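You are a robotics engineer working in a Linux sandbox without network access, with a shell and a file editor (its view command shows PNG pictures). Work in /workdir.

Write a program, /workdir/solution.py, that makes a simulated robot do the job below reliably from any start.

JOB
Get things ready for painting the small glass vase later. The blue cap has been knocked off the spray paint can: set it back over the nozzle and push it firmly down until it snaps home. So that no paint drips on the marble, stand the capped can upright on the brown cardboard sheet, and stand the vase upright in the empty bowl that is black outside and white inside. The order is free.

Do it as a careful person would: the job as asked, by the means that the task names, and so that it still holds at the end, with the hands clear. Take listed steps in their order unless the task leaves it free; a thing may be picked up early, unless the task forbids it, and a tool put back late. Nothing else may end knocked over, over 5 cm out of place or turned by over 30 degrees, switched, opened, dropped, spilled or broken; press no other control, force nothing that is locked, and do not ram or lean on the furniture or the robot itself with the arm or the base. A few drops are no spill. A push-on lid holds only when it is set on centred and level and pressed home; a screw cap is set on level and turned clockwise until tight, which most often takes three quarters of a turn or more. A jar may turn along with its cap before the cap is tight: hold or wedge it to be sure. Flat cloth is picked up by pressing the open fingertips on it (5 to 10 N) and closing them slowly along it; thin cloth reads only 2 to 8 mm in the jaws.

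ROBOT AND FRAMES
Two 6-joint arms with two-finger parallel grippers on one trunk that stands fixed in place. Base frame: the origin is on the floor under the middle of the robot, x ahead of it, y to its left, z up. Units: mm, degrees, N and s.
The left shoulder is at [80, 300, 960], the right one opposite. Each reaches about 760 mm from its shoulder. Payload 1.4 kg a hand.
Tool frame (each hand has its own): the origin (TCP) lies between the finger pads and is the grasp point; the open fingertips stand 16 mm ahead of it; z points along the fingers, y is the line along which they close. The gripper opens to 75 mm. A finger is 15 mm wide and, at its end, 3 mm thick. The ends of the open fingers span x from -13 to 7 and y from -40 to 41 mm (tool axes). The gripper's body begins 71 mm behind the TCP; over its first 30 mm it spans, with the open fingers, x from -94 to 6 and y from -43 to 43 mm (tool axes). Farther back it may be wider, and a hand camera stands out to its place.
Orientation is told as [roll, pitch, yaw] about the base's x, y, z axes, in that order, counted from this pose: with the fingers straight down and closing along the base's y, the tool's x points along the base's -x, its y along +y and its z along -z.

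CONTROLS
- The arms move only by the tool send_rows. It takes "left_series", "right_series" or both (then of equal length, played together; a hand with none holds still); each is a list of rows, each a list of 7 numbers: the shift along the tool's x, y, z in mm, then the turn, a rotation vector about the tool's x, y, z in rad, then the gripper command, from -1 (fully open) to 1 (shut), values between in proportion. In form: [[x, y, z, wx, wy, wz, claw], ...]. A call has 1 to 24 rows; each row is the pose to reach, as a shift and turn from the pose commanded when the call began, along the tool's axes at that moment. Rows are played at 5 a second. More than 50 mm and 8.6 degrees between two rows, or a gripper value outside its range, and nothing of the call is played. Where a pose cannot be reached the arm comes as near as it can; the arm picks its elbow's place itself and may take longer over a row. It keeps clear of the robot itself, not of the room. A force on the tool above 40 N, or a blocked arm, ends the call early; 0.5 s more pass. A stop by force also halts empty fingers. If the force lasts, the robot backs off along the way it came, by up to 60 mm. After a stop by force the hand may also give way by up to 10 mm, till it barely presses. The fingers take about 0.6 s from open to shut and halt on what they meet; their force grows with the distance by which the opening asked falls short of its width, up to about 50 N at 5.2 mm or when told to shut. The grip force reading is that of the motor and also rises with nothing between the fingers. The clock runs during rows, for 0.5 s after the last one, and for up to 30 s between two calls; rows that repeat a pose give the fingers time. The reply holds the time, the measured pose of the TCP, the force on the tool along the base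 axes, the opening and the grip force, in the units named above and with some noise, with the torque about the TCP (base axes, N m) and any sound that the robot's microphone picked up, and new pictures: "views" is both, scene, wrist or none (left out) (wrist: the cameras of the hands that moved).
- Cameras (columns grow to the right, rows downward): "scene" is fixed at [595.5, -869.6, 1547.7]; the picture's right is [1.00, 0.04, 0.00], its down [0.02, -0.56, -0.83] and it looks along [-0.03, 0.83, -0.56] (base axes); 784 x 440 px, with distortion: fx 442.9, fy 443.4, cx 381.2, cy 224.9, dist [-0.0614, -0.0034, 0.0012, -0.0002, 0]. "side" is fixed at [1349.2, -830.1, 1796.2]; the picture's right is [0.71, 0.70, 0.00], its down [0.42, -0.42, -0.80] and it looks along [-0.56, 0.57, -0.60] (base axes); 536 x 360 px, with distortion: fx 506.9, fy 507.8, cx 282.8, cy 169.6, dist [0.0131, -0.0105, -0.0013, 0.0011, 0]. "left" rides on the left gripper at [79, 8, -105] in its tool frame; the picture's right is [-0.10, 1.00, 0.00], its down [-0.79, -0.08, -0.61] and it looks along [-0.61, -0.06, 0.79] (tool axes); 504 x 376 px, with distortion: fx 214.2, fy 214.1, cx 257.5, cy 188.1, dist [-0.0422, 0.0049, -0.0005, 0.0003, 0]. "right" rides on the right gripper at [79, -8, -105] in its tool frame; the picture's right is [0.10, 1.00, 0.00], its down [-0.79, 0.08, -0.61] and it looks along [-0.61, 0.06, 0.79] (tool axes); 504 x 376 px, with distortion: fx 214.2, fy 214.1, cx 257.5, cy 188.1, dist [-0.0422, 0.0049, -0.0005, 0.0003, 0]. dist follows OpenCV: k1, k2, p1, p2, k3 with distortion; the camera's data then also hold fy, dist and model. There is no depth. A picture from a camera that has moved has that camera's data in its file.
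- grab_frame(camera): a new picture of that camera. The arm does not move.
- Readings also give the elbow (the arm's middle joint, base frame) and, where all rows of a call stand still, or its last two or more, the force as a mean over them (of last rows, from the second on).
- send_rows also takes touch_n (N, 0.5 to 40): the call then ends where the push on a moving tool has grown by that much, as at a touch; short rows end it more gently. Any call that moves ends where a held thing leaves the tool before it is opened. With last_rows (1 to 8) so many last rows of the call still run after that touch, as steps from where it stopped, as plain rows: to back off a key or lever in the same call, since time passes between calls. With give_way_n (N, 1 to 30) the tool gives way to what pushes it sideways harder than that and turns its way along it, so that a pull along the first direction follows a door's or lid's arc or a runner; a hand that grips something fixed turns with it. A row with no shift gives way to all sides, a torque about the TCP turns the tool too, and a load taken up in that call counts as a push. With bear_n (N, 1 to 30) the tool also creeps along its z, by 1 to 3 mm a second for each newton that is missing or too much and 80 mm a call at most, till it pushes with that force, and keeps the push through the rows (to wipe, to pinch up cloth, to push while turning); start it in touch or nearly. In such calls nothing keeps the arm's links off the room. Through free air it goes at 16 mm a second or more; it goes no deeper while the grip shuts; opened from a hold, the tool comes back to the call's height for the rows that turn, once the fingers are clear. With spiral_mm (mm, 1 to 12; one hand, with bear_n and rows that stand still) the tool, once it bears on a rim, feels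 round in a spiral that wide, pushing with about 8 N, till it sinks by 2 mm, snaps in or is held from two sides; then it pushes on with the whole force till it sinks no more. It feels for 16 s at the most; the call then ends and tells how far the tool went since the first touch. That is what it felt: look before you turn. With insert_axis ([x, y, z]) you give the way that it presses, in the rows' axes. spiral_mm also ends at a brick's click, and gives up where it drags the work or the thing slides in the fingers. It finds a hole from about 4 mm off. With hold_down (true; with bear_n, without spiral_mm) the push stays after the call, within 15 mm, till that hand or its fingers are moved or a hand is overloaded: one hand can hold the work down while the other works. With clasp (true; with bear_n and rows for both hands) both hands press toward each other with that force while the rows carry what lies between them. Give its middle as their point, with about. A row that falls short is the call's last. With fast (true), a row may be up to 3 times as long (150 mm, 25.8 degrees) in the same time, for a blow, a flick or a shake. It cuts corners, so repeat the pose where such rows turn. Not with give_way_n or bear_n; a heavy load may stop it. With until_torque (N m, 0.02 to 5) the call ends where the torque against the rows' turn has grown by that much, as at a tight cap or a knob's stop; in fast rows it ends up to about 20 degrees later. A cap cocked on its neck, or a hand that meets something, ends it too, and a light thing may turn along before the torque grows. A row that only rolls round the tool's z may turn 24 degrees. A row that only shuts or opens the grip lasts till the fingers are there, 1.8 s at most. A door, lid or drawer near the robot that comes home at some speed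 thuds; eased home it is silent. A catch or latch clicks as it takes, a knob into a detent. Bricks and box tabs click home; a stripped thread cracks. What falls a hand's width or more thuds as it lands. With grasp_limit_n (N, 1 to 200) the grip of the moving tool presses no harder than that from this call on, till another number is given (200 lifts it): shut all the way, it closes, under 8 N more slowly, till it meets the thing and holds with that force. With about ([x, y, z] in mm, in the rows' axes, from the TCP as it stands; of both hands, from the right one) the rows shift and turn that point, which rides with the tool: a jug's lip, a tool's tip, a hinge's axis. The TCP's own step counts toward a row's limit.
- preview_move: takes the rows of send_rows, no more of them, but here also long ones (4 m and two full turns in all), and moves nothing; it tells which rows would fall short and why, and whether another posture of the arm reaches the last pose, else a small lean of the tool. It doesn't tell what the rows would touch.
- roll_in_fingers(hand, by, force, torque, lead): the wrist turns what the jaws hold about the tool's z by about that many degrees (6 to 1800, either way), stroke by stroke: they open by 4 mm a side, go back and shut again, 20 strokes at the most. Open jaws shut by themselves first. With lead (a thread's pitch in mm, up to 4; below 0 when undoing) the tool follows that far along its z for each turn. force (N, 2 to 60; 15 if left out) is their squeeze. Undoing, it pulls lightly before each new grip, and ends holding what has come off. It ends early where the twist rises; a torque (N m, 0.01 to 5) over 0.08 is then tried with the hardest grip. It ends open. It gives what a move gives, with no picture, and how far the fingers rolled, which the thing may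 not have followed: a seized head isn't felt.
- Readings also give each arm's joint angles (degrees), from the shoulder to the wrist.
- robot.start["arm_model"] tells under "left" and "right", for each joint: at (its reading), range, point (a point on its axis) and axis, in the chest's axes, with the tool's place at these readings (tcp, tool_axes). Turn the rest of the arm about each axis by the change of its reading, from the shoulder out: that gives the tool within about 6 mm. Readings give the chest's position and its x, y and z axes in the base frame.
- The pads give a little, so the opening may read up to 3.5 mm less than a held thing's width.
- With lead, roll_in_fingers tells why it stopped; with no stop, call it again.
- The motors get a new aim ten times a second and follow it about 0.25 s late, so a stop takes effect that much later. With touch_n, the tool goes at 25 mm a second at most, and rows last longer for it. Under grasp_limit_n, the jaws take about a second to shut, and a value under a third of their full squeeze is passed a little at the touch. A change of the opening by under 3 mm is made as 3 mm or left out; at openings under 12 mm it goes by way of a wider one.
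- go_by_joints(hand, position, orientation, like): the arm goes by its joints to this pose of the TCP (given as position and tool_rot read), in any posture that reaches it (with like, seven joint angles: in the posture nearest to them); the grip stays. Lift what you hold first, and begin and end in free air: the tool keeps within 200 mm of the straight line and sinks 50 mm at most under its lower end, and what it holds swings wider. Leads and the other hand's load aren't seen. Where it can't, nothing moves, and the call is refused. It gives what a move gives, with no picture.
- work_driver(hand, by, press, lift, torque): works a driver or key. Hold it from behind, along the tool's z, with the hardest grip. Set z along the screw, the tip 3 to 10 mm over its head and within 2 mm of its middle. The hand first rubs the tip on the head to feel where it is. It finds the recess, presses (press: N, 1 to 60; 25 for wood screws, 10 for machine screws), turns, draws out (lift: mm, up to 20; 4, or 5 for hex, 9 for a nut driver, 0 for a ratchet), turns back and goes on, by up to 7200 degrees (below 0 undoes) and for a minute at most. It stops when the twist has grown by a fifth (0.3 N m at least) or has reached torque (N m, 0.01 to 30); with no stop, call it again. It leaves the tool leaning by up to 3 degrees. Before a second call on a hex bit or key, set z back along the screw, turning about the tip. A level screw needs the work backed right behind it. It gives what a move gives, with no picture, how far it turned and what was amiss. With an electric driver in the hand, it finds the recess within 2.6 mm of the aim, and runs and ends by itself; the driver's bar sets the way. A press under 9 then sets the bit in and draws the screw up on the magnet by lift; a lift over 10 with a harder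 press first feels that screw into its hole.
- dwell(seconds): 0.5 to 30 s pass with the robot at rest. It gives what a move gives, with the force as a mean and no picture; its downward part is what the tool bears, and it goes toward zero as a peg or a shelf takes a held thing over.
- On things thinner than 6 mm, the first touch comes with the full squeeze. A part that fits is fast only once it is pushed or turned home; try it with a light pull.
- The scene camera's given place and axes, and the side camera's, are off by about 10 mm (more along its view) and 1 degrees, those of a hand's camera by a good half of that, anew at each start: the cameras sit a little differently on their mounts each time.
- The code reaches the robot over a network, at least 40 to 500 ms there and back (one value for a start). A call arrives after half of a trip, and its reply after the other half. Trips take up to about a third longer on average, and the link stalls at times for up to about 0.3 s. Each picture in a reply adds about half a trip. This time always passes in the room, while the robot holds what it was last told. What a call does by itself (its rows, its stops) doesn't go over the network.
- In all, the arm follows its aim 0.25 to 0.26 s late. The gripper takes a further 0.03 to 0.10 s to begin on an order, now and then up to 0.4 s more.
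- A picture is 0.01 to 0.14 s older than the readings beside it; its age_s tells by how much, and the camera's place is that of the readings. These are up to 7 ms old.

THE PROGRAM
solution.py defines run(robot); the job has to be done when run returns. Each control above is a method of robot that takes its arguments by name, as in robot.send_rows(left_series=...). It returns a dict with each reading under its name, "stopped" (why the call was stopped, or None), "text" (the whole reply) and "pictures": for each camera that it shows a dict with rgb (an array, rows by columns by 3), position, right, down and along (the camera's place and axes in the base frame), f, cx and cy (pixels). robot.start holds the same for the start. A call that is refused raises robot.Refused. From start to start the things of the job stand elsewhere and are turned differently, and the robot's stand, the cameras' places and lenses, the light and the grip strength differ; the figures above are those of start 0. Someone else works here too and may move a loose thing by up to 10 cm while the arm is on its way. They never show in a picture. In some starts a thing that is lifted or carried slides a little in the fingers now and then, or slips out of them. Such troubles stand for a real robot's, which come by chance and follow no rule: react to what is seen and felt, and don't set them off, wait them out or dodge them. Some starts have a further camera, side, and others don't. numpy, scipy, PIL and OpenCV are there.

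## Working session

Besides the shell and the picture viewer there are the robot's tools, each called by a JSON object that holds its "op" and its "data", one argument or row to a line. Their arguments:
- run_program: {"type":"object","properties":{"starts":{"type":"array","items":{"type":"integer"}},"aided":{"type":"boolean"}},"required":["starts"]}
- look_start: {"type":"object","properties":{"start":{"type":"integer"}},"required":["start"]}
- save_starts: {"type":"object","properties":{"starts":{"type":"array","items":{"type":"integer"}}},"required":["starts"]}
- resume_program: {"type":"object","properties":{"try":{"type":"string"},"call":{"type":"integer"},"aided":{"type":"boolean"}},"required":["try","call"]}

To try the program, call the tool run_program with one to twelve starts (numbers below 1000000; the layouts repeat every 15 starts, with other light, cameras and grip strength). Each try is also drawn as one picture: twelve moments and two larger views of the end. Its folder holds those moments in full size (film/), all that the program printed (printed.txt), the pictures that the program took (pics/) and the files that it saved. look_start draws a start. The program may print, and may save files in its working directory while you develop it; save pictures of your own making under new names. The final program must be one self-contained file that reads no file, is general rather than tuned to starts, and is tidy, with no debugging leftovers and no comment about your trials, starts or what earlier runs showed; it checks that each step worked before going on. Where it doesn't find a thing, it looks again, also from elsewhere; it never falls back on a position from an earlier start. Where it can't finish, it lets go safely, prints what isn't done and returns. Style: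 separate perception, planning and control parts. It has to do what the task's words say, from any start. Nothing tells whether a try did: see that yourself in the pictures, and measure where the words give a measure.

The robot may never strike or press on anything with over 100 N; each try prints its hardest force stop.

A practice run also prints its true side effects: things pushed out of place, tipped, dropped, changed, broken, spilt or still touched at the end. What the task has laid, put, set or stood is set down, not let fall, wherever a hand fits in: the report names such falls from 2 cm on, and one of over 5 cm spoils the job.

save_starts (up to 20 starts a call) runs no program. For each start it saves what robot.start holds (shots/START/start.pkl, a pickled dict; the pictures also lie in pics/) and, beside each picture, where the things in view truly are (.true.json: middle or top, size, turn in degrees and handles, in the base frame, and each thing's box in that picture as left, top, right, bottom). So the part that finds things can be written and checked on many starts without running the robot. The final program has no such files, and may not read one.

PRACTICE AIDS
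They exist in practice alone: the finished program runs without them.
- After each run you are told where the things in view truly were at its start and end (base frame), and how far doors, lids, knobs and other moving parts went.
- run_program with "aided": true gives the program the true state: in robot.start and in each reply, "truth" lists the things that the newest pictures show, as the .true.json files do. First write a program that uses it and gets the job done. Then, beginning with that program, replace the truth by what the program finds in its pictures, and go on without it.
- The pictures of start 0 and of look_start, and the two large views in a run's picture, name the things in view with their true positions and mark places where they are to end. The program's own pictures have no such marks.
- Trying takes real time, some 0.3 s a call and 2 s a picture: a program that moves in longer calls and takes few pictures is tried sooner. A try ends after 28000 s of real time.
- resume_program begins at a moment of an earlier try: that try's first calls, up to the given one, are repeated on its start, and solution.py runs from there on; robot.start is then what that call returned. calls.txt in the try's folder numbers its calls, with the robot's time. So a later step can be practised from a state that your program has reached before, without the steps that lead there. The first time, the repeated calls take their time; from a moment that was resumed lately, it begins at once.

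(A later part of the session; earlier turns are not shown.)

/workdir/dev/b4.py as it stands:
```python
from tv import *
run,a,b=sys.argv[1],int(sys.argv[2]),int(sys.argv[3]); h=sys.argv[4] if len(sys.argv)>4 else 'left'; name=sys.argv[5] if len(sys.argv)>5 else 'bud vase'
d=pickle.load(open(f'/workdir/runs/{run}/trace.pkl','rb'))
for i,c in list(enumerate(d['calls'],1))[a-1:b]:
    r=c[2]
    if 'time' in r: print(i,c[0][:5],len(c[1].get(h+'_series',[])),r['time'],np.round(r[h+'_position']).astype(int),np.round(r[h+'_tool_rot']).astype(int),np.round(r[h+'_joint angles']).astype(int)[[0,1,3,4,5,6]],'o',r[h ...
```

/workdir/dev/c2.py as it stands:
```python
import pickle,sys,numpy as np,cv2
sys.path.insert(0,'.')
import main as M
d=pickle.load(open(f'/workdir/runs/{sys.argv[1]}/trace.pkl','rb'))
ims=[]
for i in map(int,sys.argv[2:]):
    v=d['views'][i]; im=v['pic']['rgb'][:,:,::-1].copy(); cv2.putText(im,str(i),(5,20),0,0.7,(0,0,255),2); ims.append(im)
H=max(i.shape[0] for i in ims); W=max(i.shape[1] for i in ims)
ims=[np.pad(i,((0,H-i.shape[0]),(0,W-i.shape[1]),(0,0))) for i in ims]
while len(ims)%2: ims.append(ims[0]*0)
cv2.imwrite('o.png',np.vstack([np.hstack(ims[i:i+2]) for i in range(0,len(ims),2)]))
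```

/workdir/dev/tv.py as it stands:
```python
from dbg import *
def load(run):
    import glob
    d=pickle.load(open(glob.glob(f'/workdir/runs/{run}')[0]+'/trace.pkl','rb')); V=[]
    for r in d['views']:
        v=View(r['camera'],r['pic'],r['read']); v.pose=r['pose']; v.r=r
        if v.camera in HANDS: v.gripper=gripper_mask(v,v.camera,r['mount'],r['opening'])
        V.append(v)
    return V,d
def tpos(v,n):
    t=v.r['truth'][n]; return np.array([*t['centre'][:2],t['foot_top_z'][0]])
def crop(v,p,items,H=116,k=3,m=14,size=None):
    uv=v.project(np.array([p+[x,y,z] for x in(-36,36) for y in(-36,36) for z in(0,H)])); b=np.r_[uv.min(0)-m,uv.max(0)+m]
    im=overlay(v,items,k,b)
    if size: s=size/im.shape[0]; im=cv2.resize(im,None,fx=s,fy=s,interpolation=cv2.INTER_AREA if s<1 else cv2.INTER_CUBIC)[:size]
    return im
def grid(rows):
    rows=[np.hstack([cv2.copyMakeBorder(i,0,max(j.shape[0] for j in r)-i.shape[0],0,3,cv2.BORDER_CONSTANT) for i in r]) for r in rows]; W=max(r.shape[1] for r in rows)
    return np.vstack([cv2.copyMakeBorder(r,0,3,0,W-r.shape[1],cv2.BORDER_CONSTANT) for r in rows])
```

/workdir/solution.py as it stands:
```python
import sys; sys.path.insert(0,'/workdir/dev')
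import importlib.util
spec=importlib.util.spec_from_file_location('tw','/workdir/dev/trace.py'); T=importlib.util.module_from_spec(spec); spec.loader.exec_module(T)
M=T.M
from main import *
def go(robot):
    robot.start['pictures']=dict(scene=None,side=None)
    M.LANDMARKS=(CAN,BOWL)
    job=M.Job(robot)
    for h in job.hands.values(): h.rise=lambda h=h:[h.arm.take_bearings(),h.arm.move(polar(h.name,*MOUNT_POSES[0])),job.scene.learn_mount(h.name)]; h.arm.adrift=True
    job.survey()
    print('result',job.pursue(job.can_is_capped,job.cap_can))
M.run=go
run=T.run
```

```bash
cd /workdir/dev; cut -c1-170 ../runs/047_start112/trace.txt | head -70
```

```text
 survey  [call 0 t 0 cpu 1]
  cal 910.3 {'left': array([-0.5,  0. , -0.1, -3.7, -0.2,  0.6, -8. , -1.8,  1.3]), 'right': array([ -1. ,  -0.4,   0.2,  -5.7,  -0.3,  -3.4, -13.4,   5.5,  -0.5])} [('ca
  search sheet [ 719.5 -313.6  908.4] T 713,-317,910 /0 
  search vase [541.  219.  910.3] T 534,220,910 /0  rival 0.54 [541.  219.  910.3]
 glance  can [call 30 t 241.9 cpu 34]
    v8 ri sight can 0.82 [ 606.6 -298.4  912. ] T 600,-296,913 /0 
    v8 ri sight can 0.82 [ 606.4 -298.4  912.2] T 600,-296,913 /0 
    cap_on_can False T 592,-296,1063 /8
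 put_cap_on  [call 34 t 275.4 cpu 34]
 fetch  cap [ 606.4 -298.4 1067.7] [call 34 t 275.4 cpu 34]
   fetch right cap right p58 a0 r0 s0 [call 34 t 275.4 cpu 34]
    v9 ri sight cap 0.91 [ 600.7 -300.2 1069.2] T 592,-296,1063 /8 
    v10 ri sight cap 0.95 [ 599.1 -301.  1069.8] T 592,-296,1063 /8 
    v11 ri sight cap 1.00 [ 599.2 -302.1 1069.3] T 592,-296,1063 /8 
    v12 ri sight cap 0.96 [ 598.6 -303.  1069.2] T 592,-296,1063 /8 
    v13 ri sight cap 0.98 [ 600.5 -304.4 1069. ] T 592,-296,1063 /8 
    lifted w 0.1 fr [1.4 4.7 6.2 4.7 1.4 1.9]
    v14 in_hand cap sup 0.95 [ 604.9 -303.5 1122.1] lean [-8.8 -0.1] [ 4.5 -0.6  0.5] o 65.4 T 590,-296,1113 /9
PRINT Setback: the cap leans by 9 degrees in the fingers
   put_back right [call 56 t 301.1 cpu 35]
   carry_to right [ 569.8 -213.6  910.3] [call 57 t 301.9 cpu 35]
    route cap [ 605. -303. 1155.] [ 590. -257. 1155.] [ 575. -212. 1155.] [ 575. -212.  971.]
    v15 in_hand cap sup 0.95 [ 574.1 -212.2  937.7] lean [-8.9 -1.6] [5.6 1.4 0.6] o 65.4 T 560,-207,931 /9
   set_down right  80 [call 63 t 312.6 cpu 35]
    push 1.5 [-0.1  0.1 -0.3]
    push 0.0 [0.5 0.4 0.9]
    released can: T 600,-296,913 /0; cap: T 563,-207,913 /0; vase: T 534,220,910 /0;
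 bring_can_in_reach  [call 70 t 325.1 cpu 35]
 move  can [ 590.3 -338.2  912.3] [call 70 t 325.1 cpu 35]
 fetch  can [ 590.3 -338.2  912.3] [call 70 t 325.1 cpu 35]
   fetch right can right p70 a0 r0 s0 [call 70 t 325.1 cpu 36]
    v16 ri sight can 0.97 [ 607.  -298.3  912.6] T 600,-296,913 /0 
    v17 ri sight can 0.96 [ 609.  -300.5  912.1] T 600,-296,913 /0 
    v18 ri sight can 0.91 [ 608.4 -302.2  912.8] T 600,-296,913 /0 
    v19 ri sight can 0.89 [ 608.4 -302.9  912.7] T 600,-296,913 /0 
    v20 ri sight can 0.82 [ 608.2 -304.1  913.1] T 600,-296,913 /0 
    lifted w 4.0 fr [1.7 5.3 4.4 3.5 1.9 1.8]
    v21 in_hand can sup 0.76 [ 607.3 -303.8  935.3] lean [0.3 0. ] [ 0.6 -0.5 -0.3] o 65.4 T 599,-296,934 /1
   carry_to right [ 590.3 -338.2  912.3] [call 92 t 350.2 cpu 37]
    v22 in_hand can sup 0.78 [ 591.4 -340.   937.3] lean [0.1 0. ] [0.1 0.  0.1] o 65.4 T 584,-332,936 /1
   set_down right  25 [call 96 t 354.5 cpu 37]
    push 1.5 [-0.5 -0.6 -1.5]
    push 0.0 [ 0.2 -0.4  0.1]
    released can: T 581,-333,913 /0; cap: T 563,-207,913 /0; vase: T 534,220,910 /0;
    v23 ri sight can 0.88 [ 588.8 -337.8  912.1] T 581,-333,913 /0 
 put_cap_on  [call 105 t 368.7 cpu 37]
 fetch  cap [ 588.8 -337.8 1067.6] [call 105 t 368.7 cpu 37]
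   fetch right cap right p54 a10 r0 s0 [call 105 t 368.7 cpu 37]
    v24 ri sight cap 1.00 [ 571.3 -210.   912.3] T 563,-207,913 /0 
    v25 ri sight cap 1.00 [ 571.4 -208.7  912.3] T 563,-207,913 /0 
    v26 ri sight cap 1.00 [ 572.  -209.6  912.8] T 563,-207,913 /0 
    v27 ri sight cap 1.00 [ 572.5 -212.   912.8] T 563,-207,913 /0 
    v28 ri sight cap 0.97 [ 573.6 -213.8  912.8] T 563,-207,913 /0 
    lifted w 0.1 fr [1.7 6.2 6.4 5.4 2.1 2.3]
    v29 in_hand cap sup 0.92 [ 575.1 -211.7  940.8] lean [-1.2 -0.7] [1.2 0.  0.5] o 60.4 T 564,-205,941 /0
   carry_beside right can [call 126 t 391.6 cpu 39]
    staging [ 578. -211.  973.] [ 550. -249.  971.] aside [-43.  89.]
    v30 in_hand cap sup 0.95 [ 544.5 -250.7  935.9] lean [0.4 0.5] [-0.5 -0.   0.1] o 60.4 T 535,-244,936 /2
    v30 ri sight can 0.84 [ 591.  -340.8  911.8] T 581,-333,913 /0 
   carry_over right right p53 a-4 r0 s0 can [call 129 t 395.3 cpu 39]
    v31 in_hand cap sup 0.92 [ 545.5 -250.1 1120.6] lean [ 0.1 -0. ] [-0.3 -0.1 -0.1] o 60.4 T 535,-243,1120 /1
    v32 in_hand cap sup 0.94 [ 565.2 -340.3 1119.4] lean [0.3 0.3] [-0.1  0.1 -0.1] o 60.4 T 555,-333,1117 /1
    v33 in_hand cap sup 0.95 [ 580.7 -339.  1100.9] lean [ 0.4 -0.2] [-0.4  0.1 -0.1] o 65.4 T 571,-332,1099 /1
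    v33 ri sight can 0.94 [ 591.6 -338.8  914.8] T 581,-333,913 /0 
    v34 in_hand cap sup 0.94 [ 588.7 -339.5 1095.2] lean [-0.4  0.1] [ 0.  -0.   0.1] o 65.4 T 578,-334,1094 /0
    v34 ri sight can 0.95 [ 591.5 -337.7  914.8] T 581,-333,913 /0 
    v35 in_hand cap sup 0.90 [ 590.1 -337.8 1081.8] lean [0.5 0.2] [-0.2 -0.1 -0. ] o 65.4 T 581,-332,1080 /1
    v35 ri sight can 0.95 [ 590.5 -337.9  914.8] T 581,-333,913 /0 
    v36 in_hand cap sup 0.94 [ 590.9 -339.4 1077. ] lean [-0.   0.2] [0.4 0.1 0. ] o 65.4 T 581,-331,1076 /1
    v36 ri sight can 0.95 [ 590.8 -340.1  914.1] T 581,-333,913 /0 
```

```bash
cd /workdir/dev; cp trace.py ../solution.py
```

```text
(no output)
```

{"op": "run_program", "data": {
  "starts": [112,51,52,53,54,55,56,57,58,59,60,61],
  "aided": true
}}

```text
start 112: the program ran to its end; ended at 447 s after 290 calls; force stops 0; side effects: none; picture: runs/048_start112/film.png
truly, at the start (base frame, mm): spray paint can middle [558.0, -64.0, 998.0], turned 59.0 degrees; spray card top [713.0, -317.0, 913.0], turned -178.0 degrees; bud vase middle [534.0, 220.0, 968.0], turned -135.0 degrees; cereal bowl middle [711.0, 260.0, 944.0], turned 36.0 degrees; scrap cardboard sheet middle [713.0, -317.0, 912.0], turned -178.0 degrees; spray button middle [558.0, -64.0, 1096.0], slid to -0.0 (shut 0.0, open 3.0); lid middle [620.0, 30.0, 933.0], turned -90.0 degrees; potting scoop middle [650.0, -650.0, 931.0], turned 0.0 degrees; top tool unit drawer middle [749.0, -517.0, 771.0], slid to 0.0 (shut 0.0, open 475.0)
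truly, at the end (base frame, mm): spray paint can middle [707.0, -311.0, 1002.0], turned 32.0 degrees; spray card top [713.0, -317.0, 913.0], turned -178.0 degrees; bud vase middle [714.0, 255.0, 976.0], turned -126.0 degrees; cereal bowl middle [711.0, 260.0, 944.0], turned 36.0 degrees; lid middle [707.0, -311.0, 1092.0], turned -122.0 degrees; scrap cardboard sheet middle [713.0, -317.0, 912.0], turned -178.0 degrees
truly, parts that move: spray button slides from 0 (shut) to 3 (open) mm: -0 at the start, -0 to -0 on the way, -0 at the end; top tool unit drawer slides from 0 (shut) to 475 (open) mm: 0 at the start, 0 to 0 on the way, 0 at the end; kitchen scale tare button slides from 0 (shut) to 2 (open) mm: -0 at the start, -0 to -0 on the way, -0 at the end
>> 136 ['heard: snap']
Setback: the vase is not where it was
Done.

start 51: the program ran to its end; ended at 802 s after 461 calls; force stops 0; side effects: none; picture: runs/048_start51/film.png
truly, at the start (base frame, mm): spray paint can middle [549.0, -117.0, 998.0], turned 16.0 degrees; spray card top [595.0, -345.0, 913.0], turned 0.0 degrees; bud vase middle [633.0, 61.0, 968.0], turned 123.0 degrees; cereal bowl middle [561.0, 250.0, 944.0], turned 158.0 degrees; scrap cardboard sheet middle [595.0, -345.0, 912.0], turned 0.0 degrees; lid middle [520.0, -20.0, 933.0], turned -90.0 degrees; spray button middle [549.0, -117.0, 1096.0], slid to -0.0 (shut 0.0, open 3.0); left pot cupboard door middle [452.0, 381.0, 484.0], turned to 0.0 degrees (shut 0.0, open 108.0)
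truly, at the end (base frame, mm): spray paint can middle [595.0, -342.0, 1002.0], turned -9.0 degrees; spray card top [595.0, -345.0, 913.0], turned 0.0 degrees; bud vase middle [559.0, 244.0, 976.0], turned 140.0 degrees; cereal bowl middle [561.0, 250.0, 944.0], turned 158.0 degrees; lid middle [595.0, -342.0, 1092.0], turned -134.0 degrees; scrap cardboard sheet middle [595.0, -345.0, 912.0], turned 0.0 degrees
truly, parts that move: spray button slides from 0 (shut) to 3 (open) mm: -0 at the start, -0 to -0 on the way, -0 at the end; left pot cupboard door turns from 0 (shut) to 108 (open) degrees: 0 at the start, 0 to 0 on the way, 0 at the end; top tool unit drawer slides from 0 (shut) to 475 (open) mm: 0 at the start, 0 to 0 on the way, 0 at the end; kitchen scale tare button slides from 0 (shut) to 2 (open) mm: -0 at the start, -0 to -0 on the way, -0 at the end
>> 130 ['heard: snap']
Setback: the vase is not where it was
Setback: the vase is not where it was
Setback: the vase is not where it was
Setback: the vase is not where it was
Setback: the vase is not where it was
Setback: the vase is not where it was
Setback: the vase is not where it was
Done.

start 52: the program ran to its end; ended at 369 s after 242 calls; force stops 0; side effects: none; picture: runs/048_start52/film.png
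truly, at the start (base frame, mm): spray paint can middle [558.0, -64.0, 998.0], turned 59.0 degrees; spray card top [713.0, -317.0, 913.0], turned -178.0 degrees; bud vase middle [534.0, 220.0, 968.0], turned -135.0 degrees; cereal bowl middle [711.0, 260.0, 944.0], turned 36.0 degrees; scrap cardboard sheet middle [713.0, -317.0, 912.0], turned -178.0 degrees; spray button middle [558.0, -64.0, 1096.0], slid to -0.0 (shut 0.0, open 3.0); lid middle [620.0, 30.0, 933.0], turned -90.0 degrees; potting scoop middle [650.0, -650.0, 931.0], turned 0.0 degrees; top tool unit drawer middle [749.0, -517.0, 771.0], slid to 0.0 (shut 0.0, open 475.0)
truly, at the end (base frame, mm): spray paint can middle [707.0, -313.0, 1002.0], turned 33.0 degrees; spray card top [713.0, -317.0, 913.0], turned -178.0 degrees; bud vase middle [707.0, 254.0, 976.0], turned -130.0 degrees; cereal bowl middle [711.0, 260.0, 944.0], turned 36.0 degrees; lid middle [707.0, -313.0, 1091.0], turned -114.0 degrees; scrap cardboard sheet middle [713.0, -317.0, 912.0], turned -178.0 degrees
truly, parts that move: spray button slides from 0 (shut) to 3 (open) mm: -0 at the start, -0 to -0 on the way, -0 at the end; top tool unit drawer slides from 0 (shut) to 475 (open) mm: 0 at the start, 0 to 0 on the way, 0 at the end; kitchen scale tare button slides from 0 (shut) to 2 (open) mm: -0 at the start, -0 to -0 on the way, -0 at the end
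>> 128 ['heard: snap']
Done.

start 53: the program ran to its end; ended at 374 s after 253 calls; force stops 0; side effects: none; picture: runs/048_start53/film.png
truly, at the start (base frame, mm): spray paint can middle [550.0, -112.0, 998.0], turned 153.0 degrees; spray card top [648.0, -348.0, 913.0], turned 178.0 degrees; bud vase middle [596.0, 207.0, 968.0], turned 88.0 degrees; cereal bowl middle [751.0, 143.0, 944.0], turned 123.0 degrees; scrap cardboard sheet middle [648.0, -348.0, 912.0], turned 178.0 degrees; spray button middle [550.0, -112.0, 1096.0], slid to -0.0 (shut 0.0, open 3.0); lid middle [620.0, -20.0, 933.0], turned -90.0 degrees; left pot cupboard door middle [552.0, 381.0, 484.0], turned to 0.0 degrees (shut 0.0, open 108.0)
truly, at the end (base frame, mm): spray paint can middle [620.0, -340.0, 1002.0], turned 138.0 degrees; spray card top [648.0, -348.0, 913.0], turned 178.0 degrees; bud vase middle [744.0, 137.0, 976.0], turned 85.0 degrees; cereal bowl middle [751.0, 143.0, 944.0], turned 123.0 degrees; lid middle [620.0, -340.0, 1091.0], turned -120.0 degrees; scrap cardboard sheet middle [648.0, -348.0, 912.0], turned 178.0 degrees
truly, parts that move: spray button slides from 0 (shut) to 3 (open) mm: -0 at the start, -0 to -0 on the way, -0 at the end; left pot cupboard door turns from 0 (shut) to 108 (open) degrees: 0 at the start, 0 to 0 on the way, 0 at the end; top tool unit drawer slides from 0 (shut) to 475 (open) mm: 0 at the start, 0 to 0 on the way, 0 at the end; kitchen scale tare button slides from 0 (shut) to 2 (open) mm: -0 at the start, -0 to -0 on the way, -0 at the end
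>> 54 ['stopped in row 11 (right hand): the held thing left the tool; the commanded pose is now the measured one']
Setback: stopped in row 11 (right hand): the held thing left the tool; the commanded pose is now the measured one
>> 175 ['heard: snap']
Done.

start 54: the program ran to its end; ended at 344 s after 200 calls; force stops 0; side effects: none; picture: runs/048_start54/film.png
truly, at the start (base frame, mm): spray paint can middle [617.0, -141.0, 998.0], turned 25.0 degrees; spray card top [575.0, -385.0, 913.0], turned 87.0 degrees; bud vase middle [496.0, 183.0, 968.0], turned 9.0 degrees; cereal bowl middle [710.0, 104.0, 944.0], turned 164.0 degrees; scrap cardboard sheet middle [575.0, -385.0, 912.0], turned 87.0 degrees; lid middle [570.0, -20.0, 933.0], turned -90.0 degrees; spray button middle [617.0, -141.0, 1096.0], slid to -0.0 (shut 0.0, open 3.0); left pot cupboard door middle [502.0, 381.0, 484.0], turned to 0.0 degrees (shut 0.0, open 108.0)
truly, at the end (base frame, mm): spray paint can middle [577.0, -382.0, 1002.0], turned 0.0 degrees; spray card top [575.0, -385.0, 913.0], turned 87.0 degrees; bud vase middle [706.0, 95.0, 976.0], turned 18.0 degrees; cereal bowl middle [710.0, 104.0, 944.0], turned 164.0 degrees; lid middle [577.0, -382.0, 1091.0], turned -128.0 degrees; scrap cardboard sheet middle [575.0, -385.0, 912.0], turned 87.0 degrees
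truly, parts that move: spray button slides from 0 (shut) to 3 (open) mm: -0 at the start, -0 to -0 on the way, -0 at the end; left pot cupboard door turns from 0 (shut) to 108 (open) degrees: 0 at the start, 0 to 0 on the way, 0 at the end; top tool unit drawer slides from 0 (shut) to 475 (open) mm: 0 at the start, 0 to 0 on the way, 0 at the end; kitchen scale tare button slides from 0 (shut) to 2 (open) mm: -0 at the start, -0 to -0 on the way, -0 at the end
>> 126 ['heard: snap']
Done.

start 55: the program ran to its end; ended at 425 s after 200 calls; force stops 0; side effects: none; picture: runs/048_start55/film.png
truly, at the start (base frame, mm): spray paint can middle [669.0, -108.0, 998.0], turned -70.0 degrees; spray card top [645.0, -345.0, 913.0], turned 0.0 degrees; bud vase middle [558.0, 185.0, 968.0], turned 149.0 degrees; cereal bowl middle [709.0, 83.0, 944.0], turned -84.0 degrees; scrap cardboard sheet middle [645.0, -345.0, 912.0], turned 0.0 degrees; lid middle [570.0, -20.0, 933.0], turned -90.0 degrees; spray button middle [669.0, -108.0, 1096.0], slid to -0.0 (shut 0.0, open 3.0); top tool unit drawer middle [699.0, -567.0, 771.0], slid to 0.0 (shut 0.0, open 475.0); left pot cupboard door middle [502.0, 381.0, 484.0], turned to 0.0 degrees (shut 0.0, open 108.0); potting scoop middle [600.0, -700.0, 931.0], turned 0.0 degrees
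truly, at the end (base frame, mm): spray paint can middle [617.0, -342.0, 1002.0], turned -92.0 degrees; spray card top [645.0, -345.0, 913.0], turned 0.0 degrees; bud vase middle [702.0, 79.0, 976.0], turned 144.0 degrees; cereal bowl middle [709.0, 83.0, 944.0], turned -84.0 degrees; lid middle [617.0, -342.0, 1091.0], turned -124.0 degrees; scrap cardboard sheet middle [645.0, -345.0, 912.0], turned 0.0 degrees
truly, parts that move: spray button slides from 0 (shut) to 3 (open) mm: -0 at the start, -0 to -0 on the way, -0 at the end; top tool unit drawer slides from 0 (shut) to 475 (open) mm: 0 at the start, 0 to 0 on the way, 0 at the end; left pot cupboard door turns from 0 (shut) to 108 (open) degrees: 0 at the start, 0 to 0 on the way, 0 at the end; kitchen scale tare button slides from 0 (shut) to 2 (open) mm: -0 at the start, -0 to -0 on the way, -0 at the end
>> 128 ['heard: snap']
Done.

start 56: the program ran to its end; ended at 328 s after 200 calls; force stops 0; side effects: none; picture: runs/048_start56/film.png
truly, at the start (base frame, mm): spray paint can middle [563.0, 25.0, 998.0], turned 22.0 degrees; spray card top [483.0, -223.0, 913.0], turned -3.0 degrees; bud vase middle [389.0, 234.0, 968.0], turned 123.0 degrees; cereal bowl middle [546.0, 240.0, 944.0], turned -4.0 degrees; lid middle [420.0, 130.0, 933.0], turned -90.0 degrees; potting scoop middle [450.0, -550.0, 931.0], turned 0.0 degrees; scrap cardboard sheet middle [483.0, -223.0, 912.0], turned -3.0 degrees; spray button middle [563.0, 25.0, 1096.0], slid to -0.0 (shut 0.0, open 3.0); kitchen scale tare button middle [624.0, -535.0, 929.0], slid to -0.0 (shut 0.0, open 2.0); top tool unit drawer middle [549.0, -417.0, 771.0], slid to 0.0 (shut 0.0, open 475.0); ball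 of twine middle [620.0, -660.0, 945.0], turned -90.0 degrees
truly, at the end (base frame, mm): spray paint can middle [477.0, -224.0, 1002.0], turned -1.0 degrees; spray card top [483.0, -223.0, 913.0], turned -3.0 degrees; bud vase middle [547.0, 233.0, 976.0], turned 127.0 degrees; cereal bowl middle [546.0, 240.0, 944.0], turned -4.0 degrees; lid middle [477.0, -224.0, 1091.0], turned -130.0 degrees; scrap cardboard sheet middle [483.0, -223.0, 912.0], turned -3.0 degrees; potting scoop middle [450.0, -550.0, 931.0], turned 0.0 degrees; kitchen scale tare button middle [624.0, -535.0, 929.0], slid to -0.0 (shut 0.0, open 2.0)
truly, parts that move: spray button slides from 0 (shut) to 3 (open) mm: -0 at the start, -0 to -0 on the way, -0 at the end; kitchen scale tare button slides from 0 (shut) to 2 (open) mm: -0 at the start, -0 to -0 on the way, -0 at the end; top tool unit drawer slides from 0 (shut) to 475 (open) mm: 0 at the start, 0 to 0 on the way, 0 at the end
>> 126 ['heard: snap']
Done.

start 57: the program ran to its end; ended at 355 s after 208 calls; force stops 0; side effects: none; picture: runs/048_start57/film.png
truly, at the start (base frame, mm): spray paint can middle [596.0, -76.0, 998.0], turned -160.0 degrees; spray card top [545.0, -345.0, 913.0], turned 0.0 degrees; bud vase middle [437.0, 223.0, 968.0], turned -169.0 degrees; cereal bowl middle [617.0, 157.0, 944.0], turned 51.0 degrees; scrap cardboard sheet middle [545.0, -345.0, 912.0], turned 0.0 degrees; lid middle [470.0, -20.0, 933.0], turned -90.0 degrees; spray button middle [596.0, -76.0, 1096.0], slid to -0.0 (shut 0.0, open 3.0); left pot cupboard door middle [402.0, 381.0, 484.0], turned to 0.0 degrees (shut 0.0, open 108.0); clay plant pot middle [730.0, 400.0, 969.0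], turned -90.0 degrees
truly, at the end (base frame, mm): spray paint can middle [539.0, -342.0, 1002.0], turned 173.0 degrees; spray card top [545.0, -345.0, 913.0], turned 0.0 degrees; bud vase middle [614.0, 151.0, 976.0], turned -160.0 degrees; cereal bowl middle [617.0, 157.0, 944.0], turned 51.0 degrees; lid middle [539.0, -342.0, 1092.0], turned -128.0 degrees; scrap cardboard sheet middle [545.0, -345.0, 912.0], turned 0.0 degrees; clay plant pot middle [730.0, 400.0, 969.0], turned -90.0 degrees
truly, parts that move: spray button slides from 0 (shut) to 3 (open) mm: -0 at the start, -0 to -0 on the way, -0 at the end; left pot cupboard door turns from 0 (shut) to 108 (open) degrees: 0 at the start, 0 to 0 on the way, 0 at the end; top tool unit drawer slides from 0 (shut) to 475 (open) mm: 0 at the start, 0 to 0 on the way, 0 at the end; kitchen scale tare button slides from 0 (shut) to 2 (open) mm: -0 at the start, -0 to -0 on the way, -0 at the end
>> 132 ['heard: snap']
Done.

start 58: the program ran to its end; ended at 531 s after 344 calls; force stops 0; side effects: none; picture: runs/048_start58/film.png
truly, at the start (base frame, mm): spray paint can middle [706.0, -121.0, 998.0], turned 64.0 degrees; spray card top [720.0, -361.0, 913.0], turned -5.0 degrees; bud vase middle [545.0, 136.0, 968.0], turned -165.0 degrees; cereal bowl middle [722.0, 181.0, 944.0], turned 95.0 degrees; scrap cardboard sheet middle [720.0, -361.0, 912.0], turned -5.0 degrees; lid middle [620.0, -20.0, 933.0], turned -90.0 degrees; spray button middle [706.0, -121.0, 1096.0], slid to -0.0 (shut 0.0, open 3.0); left pot cupboard door middle [552.0, 381.0, 484.0], turned to 0.0 degrees (shut 0.0, open 108.0)
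truly, at the end (base frame, mm): spray paint can middle [716.0, -357.0, 1002.0], turned 41.0 degrees; spray card top [720.0, -361.0, 913.0], turned -5.0 degrees; bud vase middle [721.0, 176.0, 976.0], turned -152.0 degrees; cereal bowl middle [722.0, 181.0, 944.0], turned 95.0 degrees; lid middle [716.0, -357.0, 1091.0], turned -116.0 degrees
truly, parts that move: spray button slides from 0 (shut) to 3 (open) mm: -0 at the start, -0 to -0 on the way, -0 at the end; left pot cupboard door turns from 0 (shut) to 108 (open) degrees: 0 at the start, 0 to 0 on the way, 0 at the end; top tool unit drawer slides from 0 (shut) to 475 (open) mm: 0 at the start, 0 to 0 on the way, 0 at the end; kitchen scale tare button slides from 0 (shut) to 2 (open) mm: -0 at the start, -0 to -0 on the way, -0 at the end
>> 125 ['heard: snap']
>> 170 ["right hand out of reach, approached as far as the arm can: row 1 (row 1: the arm can't take that pose from this posture; short by 0.0 mm and 3.0 degrees)"]
Setback: the right hand fell short of a pose
>> 227 ['stopped in row 11 (left hand): the held thing left the tool; the commanded pose is now the measured one']
Setback: stopped in row 11 (left hand): the held thing left the tool; the commanded pose is now the measured one
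Done.

start 59: the program ran to its end; ended at 310 s after 205 calls; force stops 0; side effects: none; picture: runs/048_start59/film.png
truly, at the start (base frame, mm): spray paint can middle [605.0, -62.0, 998.0], turned -27.0 degrees; spray card top [581.0, -315.0, 913.0], turned -179.0 degrees; bud vase middle [431.0, 201.0, 968.0], turned 1.0 degrees; cereal bowl middle [653.0, 143.0, 944.0], turned -81.0 degrees; scrap cardboard sheet middle [581.0, -315.0, 912.0], turned -179.0 degrees; lid middle [520.0, 30.0, 933.0], turned -90.0 degrees; top tool unit drawer middle [649.0, -517.0, 771.0], slid to 0.0 (shut 0.0, open 475.0); potting scoop middle [550.0, -650.0, 931.0], turned 0.0 degrees; spray button middle [605.0, -62.0, 1096.0], slid to -0.0 (shut 0.0, open 3.0); left pot cupboard door middle [452.0, 431.0, 484.0], turned to 0.0 degrees (shut 0.0, open 108.0)
truly, at the end (base frame, mm): spray paint can middle [580.0, -311.0, 1002.0], turned -52.0 degrees; spray card top [581.0, -315.0, 913.0], turned -179.0 degrees; bud vase middle [649.0, 138.0, 976.0], turned 25.0 degrees; cereal bowl middle [653.0, 143.0, 944.0], turned -81.0 degrees; lid middle [580.0, -311.0, 1091.0], turned -128.0 degrees; scrap cardboard sheet middle [581.0, -315.0, 912.0], turned -179.0 degrees
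truly, parts that move: top tool unit drawer slides from 0 (shut) to 475 (open) mm: 0 at the start, 0 to 0 on the way, 0 at the end; spray button slides from 0 (shut) to 3 (open) mm: -0 at the start, -0 to -0 on the way, -0 at the end; left pot cupboard door turns from 0 (shut) to 108 (open) degrees: 0 at the start, 0 to 0 on the way, 0 at the end; kitchen scale tare button slides from 0 (shut) to 2 (open) mm: -0 at the start, -0 to -0 on the way, -0 at the end
>> 131 ['heard: snap']
Done.

start 60: the program ran to its end; ended at 447 s after 244 calls; force stops 0; side effects: none; picture: runs/048_start60/film.png
truly, at the start (base frame, mm): spray paint can middle [724.0, -92.0, 998.0], turned 108.0 degrees; spray card top [655.0, -349.0, 913.0], turned -175.0 degrees; bud vase middle [530.0, 47.0, 968.0], turned 87.0 degrees; cereal bowl middle [770.0, 229.0, 944.0], turned 3.0 degrees; scrap cardboard sheet middle [655.0, -349.0, 912.0], turned -175.0 degrees; lid middle [620.0, -20.0, 933.0], turned -90.0 degrees; left pot cupboard door middle [552.0, 381.0, 484.0], turned to 0.0 degrees (shut 0.0, open 108.0); spray button middle [724.0, -92.0, 1096.0], slid to -0.0 (shut 0.0, open 3.0)
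truly, at the end (base frame, mm): spray paint can middle [605.0, -354.0, 1002.0], turned 85.0 degrees; spray card top [655.0, -349.0, 913.0], turned -175.0 degrees; bud vase middle [767.0, 218.0, 976.0], turned 115.0 degrees; cereal bowl middle [770.0, 229.0, 944.0], turned 3.0 degrees; lid middle [605.0, -354.0, 1091.0], turned -134.0 degrees; scrap cardboard sheet middle [655.0, -349.0, 912.0], turned -175.0 degrees
truly, parts that move: left pot cupboard door turns from 0 (shut) to 108 (open) degrees: 0 at the start, 0 to 0 on the way, 0 at the end; spray button slides from 0 (shut) to 3 (open) mm: -0 at the start, -0 to -0 on the way, -0 at the end; top tool unit drawer slides from 0 (shut) to 475 (open) mm: 0 at the start, 0 to 0 on the way, 0 at the end; kitchen scale tare button slides from 0 (shut) to 2 (open) mm: -0 at the start, -0 to -0 on the way, -0 at the end
>> 131 ['heard: snap']
Setback: the vase is not where it was
Done.

start 61: the program ran to its end; ended at 327 s after 200 calls; force stops 0; side effects: none; picture: runs/048_start61/film.png
truly, at the start (base frame, mm): spray paint can middle [493.0, -118.0, 998.0], turned 122.0 degrees; spray card top [645.0, -345.0, 913.0], turned 0.0 degrees; bud vase middle [488.0, 81.0, 968.0], turned -139.0 degrees; cereal bowl middle [696.0, 52.0, 944.0], turned 177.0 degrees; scrap cardboard sheet middle [645.0, -345.0, 912.0], turned 0.0 degrees; spray button middle [493.0, -118.0, 1096.0], slid to -0.0 (shut 0.0, open 3.0); lid middle [570.0, -20.0, 933.0], turned -90.0 degrees; top tool unit drawer middle [699.0, -567.0, 771.0], slid to 0.0 (shut 0.0, open 475.0); left pot cupboard door middle [502.0, 381.0, 484.0], turned to 0.0 degrees (shut 0.0, open 108.0); potting scoop middle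 [600.0, -700.0, 931.0], turned 0.0 degrees
truly, at the end (base frame, mm): spray paint can middle [605.0, -343.0, 1002.0], turned 95.0 degrees; spray card top [645.0, -345.0, 913.0], turned 0.0 degrees; bud vase middle [693.0, 46.0, 976.0], turned -133.0 degrees; cereal bowl middle [696.0, 52.0, 944.0], turned 177.0 degrees; lid middle [605.0, -343.0, 1091.0], turned -124.0 degrees; scrap cardboard sheet middle [645.0, -345.0, 912.0], turned 0.0 degrees
truly, parts that move: spray button slides from 0 (shut) to 3 (open) mm: -0 at the start, -0 to -0 on the way, -0 at the end; top tool unit drawer slides from 0 (shut) to 475 (open) mm: 0 at the start, 0 to 0 on the way, 0 at the end; left pot cupboard door turns from 0 (shut) to 108 (open) degrees: 0 at the start, 0 to 0 on the way, 0 at the end; kitchen scale tare button slides from 0 (shut) to 2 (open) mm: -0 at the start, -0 to -0 on the way, -0 at the end
>> 127 ['heard: snap']
Done.
```

```bash
cd /workdir/dev; grep -n "stand_vase_in_bowl" ../runs/048_start51/trace.txt | head -2; awk '/vase_is_in_bowl/{f=1} f' ../runs/048_start51/trace.txt | grep -v "glance\|route\|look_closely" | cut -c1-170 | head -90
```

```text
68: stand_vase_in_bowl  [call 146 t 227.4 cpu 52]
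78: stand_vase_in_bowl  [call 160 t 247.2 cpu 57]
 vase_is_in_bowl  [call 142 t 222.9 cpu 52]
    v34 le sight bowl 0.93 [556.6 251.1 907.2] T 561,250,910 /0 
 stand_vase_in_bowl  [call 146 t 227.4 cpu 52]
 fetch  vase [556.6 251.1 915.2] [call 146 t 227.4 cpu 52]
   fetch left vase left p66 a-23 r0 s0 [call 146 t 227.4 cpu 52]
    v35 le sight vase 0.44 None T 633,61,910 /0  rival 0.55 [506.  157.  906.8]
PRINT Setback: the vase is not where it was
    released can: T 595,-342,913 /0; cap: T 595,-342,1069 /0; vase: T 633,61,910 /0;
 vase_is_in_bowl  [call 154 t 243.2 cpu 54]
    v36 le sight bowl 0.92 [556.7 251.1 907.4] T 561,250,910 /0 
    vase_in_bowl False  rival 0.09 [523.7 277.1 915.4] T 633,61,910 /0
 stand_vase_in_bowl  [call 160 t 247.2 cpu 57]
 fetch  vase [556.7 251.1 915.4] [call 160 t 247.2 cpu 57]
  search vase [630.   64.  906.8] T 633,61,910 /0  rival 0.39 [630.   64.  906.8]
   fetch left vase left p66 a-22 r0 s0 [call 182 t 272.1 cpu 82]
    v47 le sight vase 0.46 None T 633,61,910 /0  rival 0.57 [502.  158.  906.8]
PRINT Setback: the vase is not where it was
    released can: T 595,-342,913 /0; cap: T 595,-342,1069 /0; vase: T 633,61,910 /0;
 vase_is_in_bowl  [call 190 t 313.1 cpu 84]
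    v48 le sight bowl 0.93 [556.8 251.5 907.5] T 561,250,910 /0 
    vase_in_bowl False  rival 0.09 [522.8 277.5 915.5] T 633,61,910 /0
 stand_vase_in_bowl  [call 196 t 317.1 cpu 87]
 fetch  vase [556.8 251.5 915.5] [call 196 t 317.1 cpu 87]
  search vase [629.   63.  906.8] T 633,61,910 /0  rival 0.40 [629.   63.  906.8]
   fetch left vase left p66 a-23 r0 s0 [call 218 t 341.8 cpu 114]
    v59 le sight vase 0.46 None T 633,61,910 /0  rival 0.55 [505.  156.  906.8]
PRINT Setback: the vase is not where it was
    released can: T 595,-342,913 /0; cap: T 595,-342,1069 /0; vase: T 633,61,910 /0;
 vase_is_in_bowl  [call 226 t 384.2 cpu 116]
    v60 le sight bowl 0.92 [556.5 251.5 907.5] T 561,250,910 /0 
    vase_in_bowl False  rival 0.08 [561.5 236.5 915.5] T 633,61,910 /0
 stand_vase_in_bowl  [call 232 t 388.2 cpu 118]
 fetch  vase [556.5 251.5 915.5] [call 232 t 388.2 cpu 118]
  search vase [629.   63.  906.8] T 633,61,910 /0  rival 0.39 [629.   63.  906.8]
   fetch left vase left p66 a-23 r0 s0 [call 254 t 412.8 cpu 145]
    v71 le sight vase 0.44 None T 633,61,910 /0  rival 0.61 [504.  156.  906.8]
PRINT Setback: the vase is not where it was
    released can: T 595,-342,913 /0; cap: T 595,-342,1069 /0; vase: T 633,61,910 /0;
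 vase_is_in_bowl  [call 262 t 455.3 cpu 147]
    v72 le sight bowl 0.92 [556.3 251.4 907.6] T 561,250,910 /0 
    vase_in_bowl False  rival 0.09 [524.3 277.4 915.6] T 633,61,910 /0
 stand_vase_in_bowl  [call 268 t 459.3 cpu 149]
 fetch  vase [556.3 251.4 915.6] [call 268 t 459.3 cpu 149]
  search vase [629.   63.  906.8] T 633,61,910 /0  rival 0.39 [629.   63.  906.8]
   fetch left vase left p66 a-23 r0 s0 [call 290 t 483.8 cpu 173]
    v83 le sight vase 0.47 None T 633,61,910 /0  rival 0.60 [504.  158.  906.8]
PRINT Setback: the vase is not where it was
    released can: T 595,-342,913 /0; cap: T 595,-342,1069 /0; vase: T 633,61,910 /0;
 vase_is_in_bowl  [call 298 t 523.5 cpu 175]
    v84 le sight bowl 0.92 [556.2 251.2 907.3] T 561,250,910 /0 
    vase_in_bowl False  rival 0.07 [566.2 235.2 915.3] T 633,61,910 /0
 stand_vase_in_bowl  [call 304 t 527.5 cpu 178]
 fetch  vase [556.2 251.2 915.3] [call 304 t 527.5 cpu 178]
  search vase [629.   63.  906.8] T 633,61,910 /0  rival 0.40 [629.   63.  906.8]
   fetch left vase left p66 a-23 r0 s0 [call 326 t 552.2 cpu 198]
    v95 le sight vase 0.48 None T 633,61,910 /0  rival 0.58 [504.  157.  906.8]
PRINT Setback: the vase is not where it was
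    released can: T 595,-342,913 /0; cap: T 595,-342,1069 /0; vase: T 633,61,910 /0;
 vase_is_in_bowl  [call 334 t 587.9 cpu 200]
    v96 le sight bowl 0.93 [556.7 251.5 907.6] T 561,250,910 /0 
    vase_in_bowl False  rival 0.10 [554.7 232.5 915.6] T 633,61,910 /0
 stand_vase_in_bowl  [call 340 t 592.1 cpu 202]
 fetch  vase [556.7 251.5 915.6] [call 340 t 592.1 cpu 202]
  search vase [630.   64.  906.8] T 633,61,910 /0  rival 0.39 [630.   64.  906.8]
   fetch left vase left p66 a-22 r0 s0 [call 362 t 616.5 cpu 227]
    v107 le sight vase 0.45 None T 633,61,910 /0  rival 0.58 [507.  157.  906.8]
PRINT Setback: the vase is not where it was
    released can: T 595,-342,913 /0; cap: T 595,-342,1069 /0; vase: T 633,61,910 /0;
 vase_is_in_bowl  [call 370 t 657.0 cpu 229]
    v108 le sight bowl 0.93 [556.7 251.2 907.6] T 561,250,910 /0 
    vase_in_bowl False  rival 0.04 [530.7 265.2 915.6] T 633,61,910 /0
 stand_vase_in_bowl  [call 376 t 661.0 cpu 231]
 fetch  vase [556.7 251.2 915.6] [call 376 t 661.0 cpu 231]
  search vase [629.   63.  906.8] T 633,61,910 /0  rival 0.40 [629.   63.  906.8]
   fetch left vase left p66 a-23 r0 s0 [call 398 t 685.6 cpu 252]
    v119 le sight vase 0.46 [633.1  65.5 908.4] T 633,61,910 /0  rival 0.52 [507.  156.  906.8]
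    v120 le sight vase 0.50 [638.8  65.  908.4] T 633,61,910 /0  rival 0.51 [641.1  63.5 908.4]
    v121 le sight vase 0.53 [636.4  66.2 910. ] T 633,61,910 /0  rival 0.46 [653.8  56.  908.4]
    v122 le sight vase 0.57 [636.4  66.2 911.6] T 633,61,910 /0  rival 0.50 [640.4  65.2 910. ]
    v123 le sight vase 0.63 [634.   67.5 913.2] T 633,61,910 /0  rival 0.59 [632.4  68.2 911.6]
    lifted w 0.9 fr [1.4 8.4 5.5 2.2 1.7 1.2]
    v124 in_hand vase sup 0.61 [633.6  67.8 940.4] lean [ 0.1 -0. ] [0. 0. 0.] o 37.8 T 633,61,938 /0
   carry_beside left bowl [call 424 t 745.1 cpu 263]
    staging [ 637.   67. 1034.] [ 514.  129. 1028.] aside [ -46. -121.]
 confirm  bowl <main.Hand object at [call 425 t 752.2 cpu 264]
    v125 sc sight bowl 0.74 [557.1 252.5 906.8] T 561,250,910 /0 
   carry_over left left p66 a-6 r0 s0 bowl [call 426 t 752.2 cpu 264]
    v126 in_hand vase sup 0.64 [509.2 130.6 989.5] lean [ 0.2 -0.1] [0. 0. 0.] o 37.8 T 509,126,989 /0
    v127 in_hand vase sup 0.67 [532.3 252.4 989.5] lean [0.4 0.1] [0. 0. 0.] o 37.8 T 534,246,989 /0
 confirm  bowl <main.Hand object at [call 435 t 768.9 cpu 269]
```

```bash
cd /workdir/dev; grep -n -B22 -A25 "fell short" ../runs/048_start58/trace.txt | cut -c1-190
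```

```text
59-    v32 ri sight capped can 0.82 [ 610.4 -347.8  911.6] T 608,-347,913 /0 
60- can_is_on_sheet  [call 131 t 204.6 cpu 52]
61- glance  sheet capped can [call 131 t 204.6 cpu 52]
62-    v33 ri sight sheet 0.92 [ 719.1 -360.2  906.1] T 720,-361,910 /0 
63-    v33 ri sight capped can 0.96 [ 609.6 -347.2  910.2] T 608,-347,913 /0 
64- stand_can_on_sheet  [call 135 t 208.0 cpu 53]
65- move  capped can [ 719.1 -360.2  909.6] [call 135 t 208.0 cpu 53]
66- fetch  capped can [ 719.1 -360.2  909.6] [call 135 t 208.0 cpu 53]
67-   fetch right capped can right p70 a-5 r0 s0 [call 135 t 208.0 cpu 53]
68-    v34 ri sight capped can 0.96 [ 610.3 -348.2  910.4] T 608,-347,913 /0 
69-    v35 ri sight capped can 0.96 [ 610.4 -348.6  910.6] T 608,-347,913 /0 
70-    v36 ri sight capped can 0.88 [ 610.  -349.4  911.4] T 608,-347,913 /0 
71-    v37 ri sight capped can 0.86 [ 609.8 -349.8  911.7] T 608,-347,913 /0 
72-    v38 ri sight capped can 0.69 [ 609.1 -349.7  912.3] T 608,-347,913 /0 
73-    lifted w 4.0 fr [1.4 8.  7.  5.1 2.  2.2]
74-    v39 in_hand capped can sup 0.69 [ 606.9 -350.1  939.5] lean [1.  0.2] [-1.4 -0.8 -0.1] o 65.0 T 607,-346,937 /1
75-   carry_to right [ 719.1 -360.2  909.6] [call 157 t 233.7 cpu 55]
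76-    v40 in_hand capped can sup 0.47 None None o 61.9 T 702,-355,913 /2
77-   set_down right  25 [call 166 t 253.2 cpu 55]
78-    push 1.5 [ 0.2 -0.   0.2]
79-    push 0.0 [ 0.2 -0.6  1.5]
80-   >> 170 261.1 ["right hand out of reach, approached as far as the arm can: row 1 (row 1: the arm can't take that pose from this posture; short by 0.0 mm and 3.0 degrees)"]
81:PRINT Setback: the right hand fell short of a pose
82-    released can: T 716,-357,913 /0; cap: T 716,-357,1068 /0; vase: T 545,136,910 /0;
83- can_is_on_sheet  [call 175 t 272.0 cpu 55]
84- glance  sheet capped can [call 175 t 272.0 cpu 55]
85-    v41 ri sight sheet 0.86 [ 715.6 -360.7  906.7] T 720,-361,910 /0 
86-    v41 ri sight capped can 0.38 None T 716,-357,913 /0 
87-  search capped can [ 711.5 -354.   909.8] T 716,-357,913 /0 
88- vase_is_in_bowl  [call 201 t 297.3 cpu 59]
89- glance  bowl [call 201 t 297.3 cpu 59]
90-    v50 le sight bowl 1.00 [719.1 180.4 908. ] T 722,181,910 /0 
91- stand_vase_in_bowl  [call 205 t 304.9 cpu 59]
92- fetch  vase [719.1 180.4 916. ] [call 205 t 304.9 cpu 59]
93-   fetch left vase left p70 a-19 r0 s0 [call 205 t 304.9 cpu 60]
94-    v51 le sight vase 0.46 [543.8 138.  908.6] T 545,136,910 /0  rival 0.47 [545.  138.  908.6]
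95-    v52 le sight vase 0.59 [544.5 139.9 910.2] T 545,136,910 /0  rival 0.59 [547.8 139.  908.6]
96-    v53 le sight vase 0.54 [546.7 138.1 910.2] T 545,136,910 /0  rival 0.53 [548.5 137.9 910.2]
97-    v54 le sight vase 0.56 [544.2 139.  911.8] T 545,136,910 /0  rival 0.50 [547.7 137.1 910.2]
98-    v55 le sight vase 0.61 [544.6 139.9 911.8] T 545,136,910 /0  rival 0.61 [544.2 140.  911.8]
99-    lifted w 0.9 fr [1.4 5.1 4.3 3.7 1.1 1.5]
100-    v56 in_hand vase sup 0.58 [542.7 138.8 937.8] lean [ 0.4 -0.1] [0. 0. 0.] o 37.9 T 544,136,935 /1
101-   carry_beside left bowl [call 226 t 338.8 cpu 71]
102-    staging [ 547.  137. 1033.] [ 639.   81. 1032.] aside [-84. -99.]
103-   >> 227 344.9 ['stopped in row 11 (left hand): the held thing left the tool; the commanded pose is now the measured one']
104-PRINT Setback: stopped in row 11 (left hand): the held thing left the tool; the commanded pose is now the measured one
105-    released can: T 716,-357,913 /0; cap: T 716,-357,1068 /0; vase: T 591,107,910 /0;
106- vase_is_in_bowl  [call 233 t 357.3 cpu 71]
```

```bash
cd /workdir/dev; python3 c2.py 048_start51 35 119; cp o.png o1.png; python3 c2.py 048_start58 39 40 41 38; python3 - <<'EOF'
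import cv2,numpy as np
a=cv2.imread('o1.png')[::-1,::-1]; b=cv2.imread('o.png')[::-1,::-1]
cv2.imwrite('o.png',np.vstack([a,b]))
EOF
python3 b4.py 048_start58 156 172 right 'spray paint can' | cut -c1-200
```

```text
156 dwell 0 233.7 [ 608 -346 1070] [  2 -72  -8] [-4 14 97 -3 91  1] o 65.0 42.7  [([607, -346, 1026], 1)]
158 send_ 17 237.9 [ 720 -355 1111] [  4 -79 -10] [-4 38 58  4 92  1] o 61.9 39.7  [([702, -355, 1003], 2)]
159 dwell 0 239.0 [ 720 -356 1111] [  4 -79 -11] [-4 38 58  4 92  1] o 61.9 39.9  [([702, -355, 1003], 2)]
161 send_ 8 241.3 [ 725 -357 1111] [  6 -82 -13] [-4 38 61 -2 92  1] o 61.9 39.7  [([711, -356, 1002], 0)]
162 send_ 9 243.7 [ 727 -356 1110] [  6 -83 -13] [-4 38 62 -3 92  1] o 61.9 40.0  [([713, -356, 1002], 0)]
163 send_ 9 246.1 [ 727 -357 1110] [  6 -83 -13] [-5 38 62 -4 92  1] o 61.9 39.8  [([713, -356, 1002], 0)]
164 send_ 9 248.4 [ 728 -356 1110] [  6 -83 -13] [-4 38 62 -4 92  1] o 61.9 39.9  [([714, -356, 1002], 0)]
165 send_ 9 250.8 [ 728 -357 1110] [  6 -83 -12] [-4 39 61 -3 92  1] o 61.9 39.4  [([714, -356, 1002], 0)]
166 send_ 9 253.2 [ 728 -357 1110] [  6 -83 -12] [-5 39 62 -4 92  1] o 61.9 39.4  [([715, -356, 1002], 0)]
167 send_ 16 257.0 [ 729 -357 1110] [ 10 -85 -16] [-4 38 64 -8 92  1] o 61.8 38.9  [([716, -357, 1002], 0)]
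168 send_ 7 258.9 [ 730 -357 1110] [ 10 -86 -16] [-4 38 64 -8 92  1] o 61.8 39.2  [([716, -357, 1002], 0)]
169 send_ 1 259.7 [ 730 -357 1111] [ 10 -86 -17] [-4 38 65 -9 92  1] o 61.8 39.5  [([716, -357, 1002], 0)]
170 send_ 8 261.1 [ 730 -356 1113] [ 10 -86 -16] [-4 38 64 -9 92  1] o 74.8 0.2  [([716, -357, 1002], 0)]
171 go_by 0 261.8 [ 730 -356 1113] [ 10 -86 -16] [-4 38 64 -9 92  1] o 74.8 0.0  [([716, -357, 1002], 0)]
172 send_ 8 264.0 [ 730 -356 1113] [ 10 -86 -16] [-4 38 64 -9 92  1] o 74.8 0.1  [([716, -357, 1002], 0)]
```

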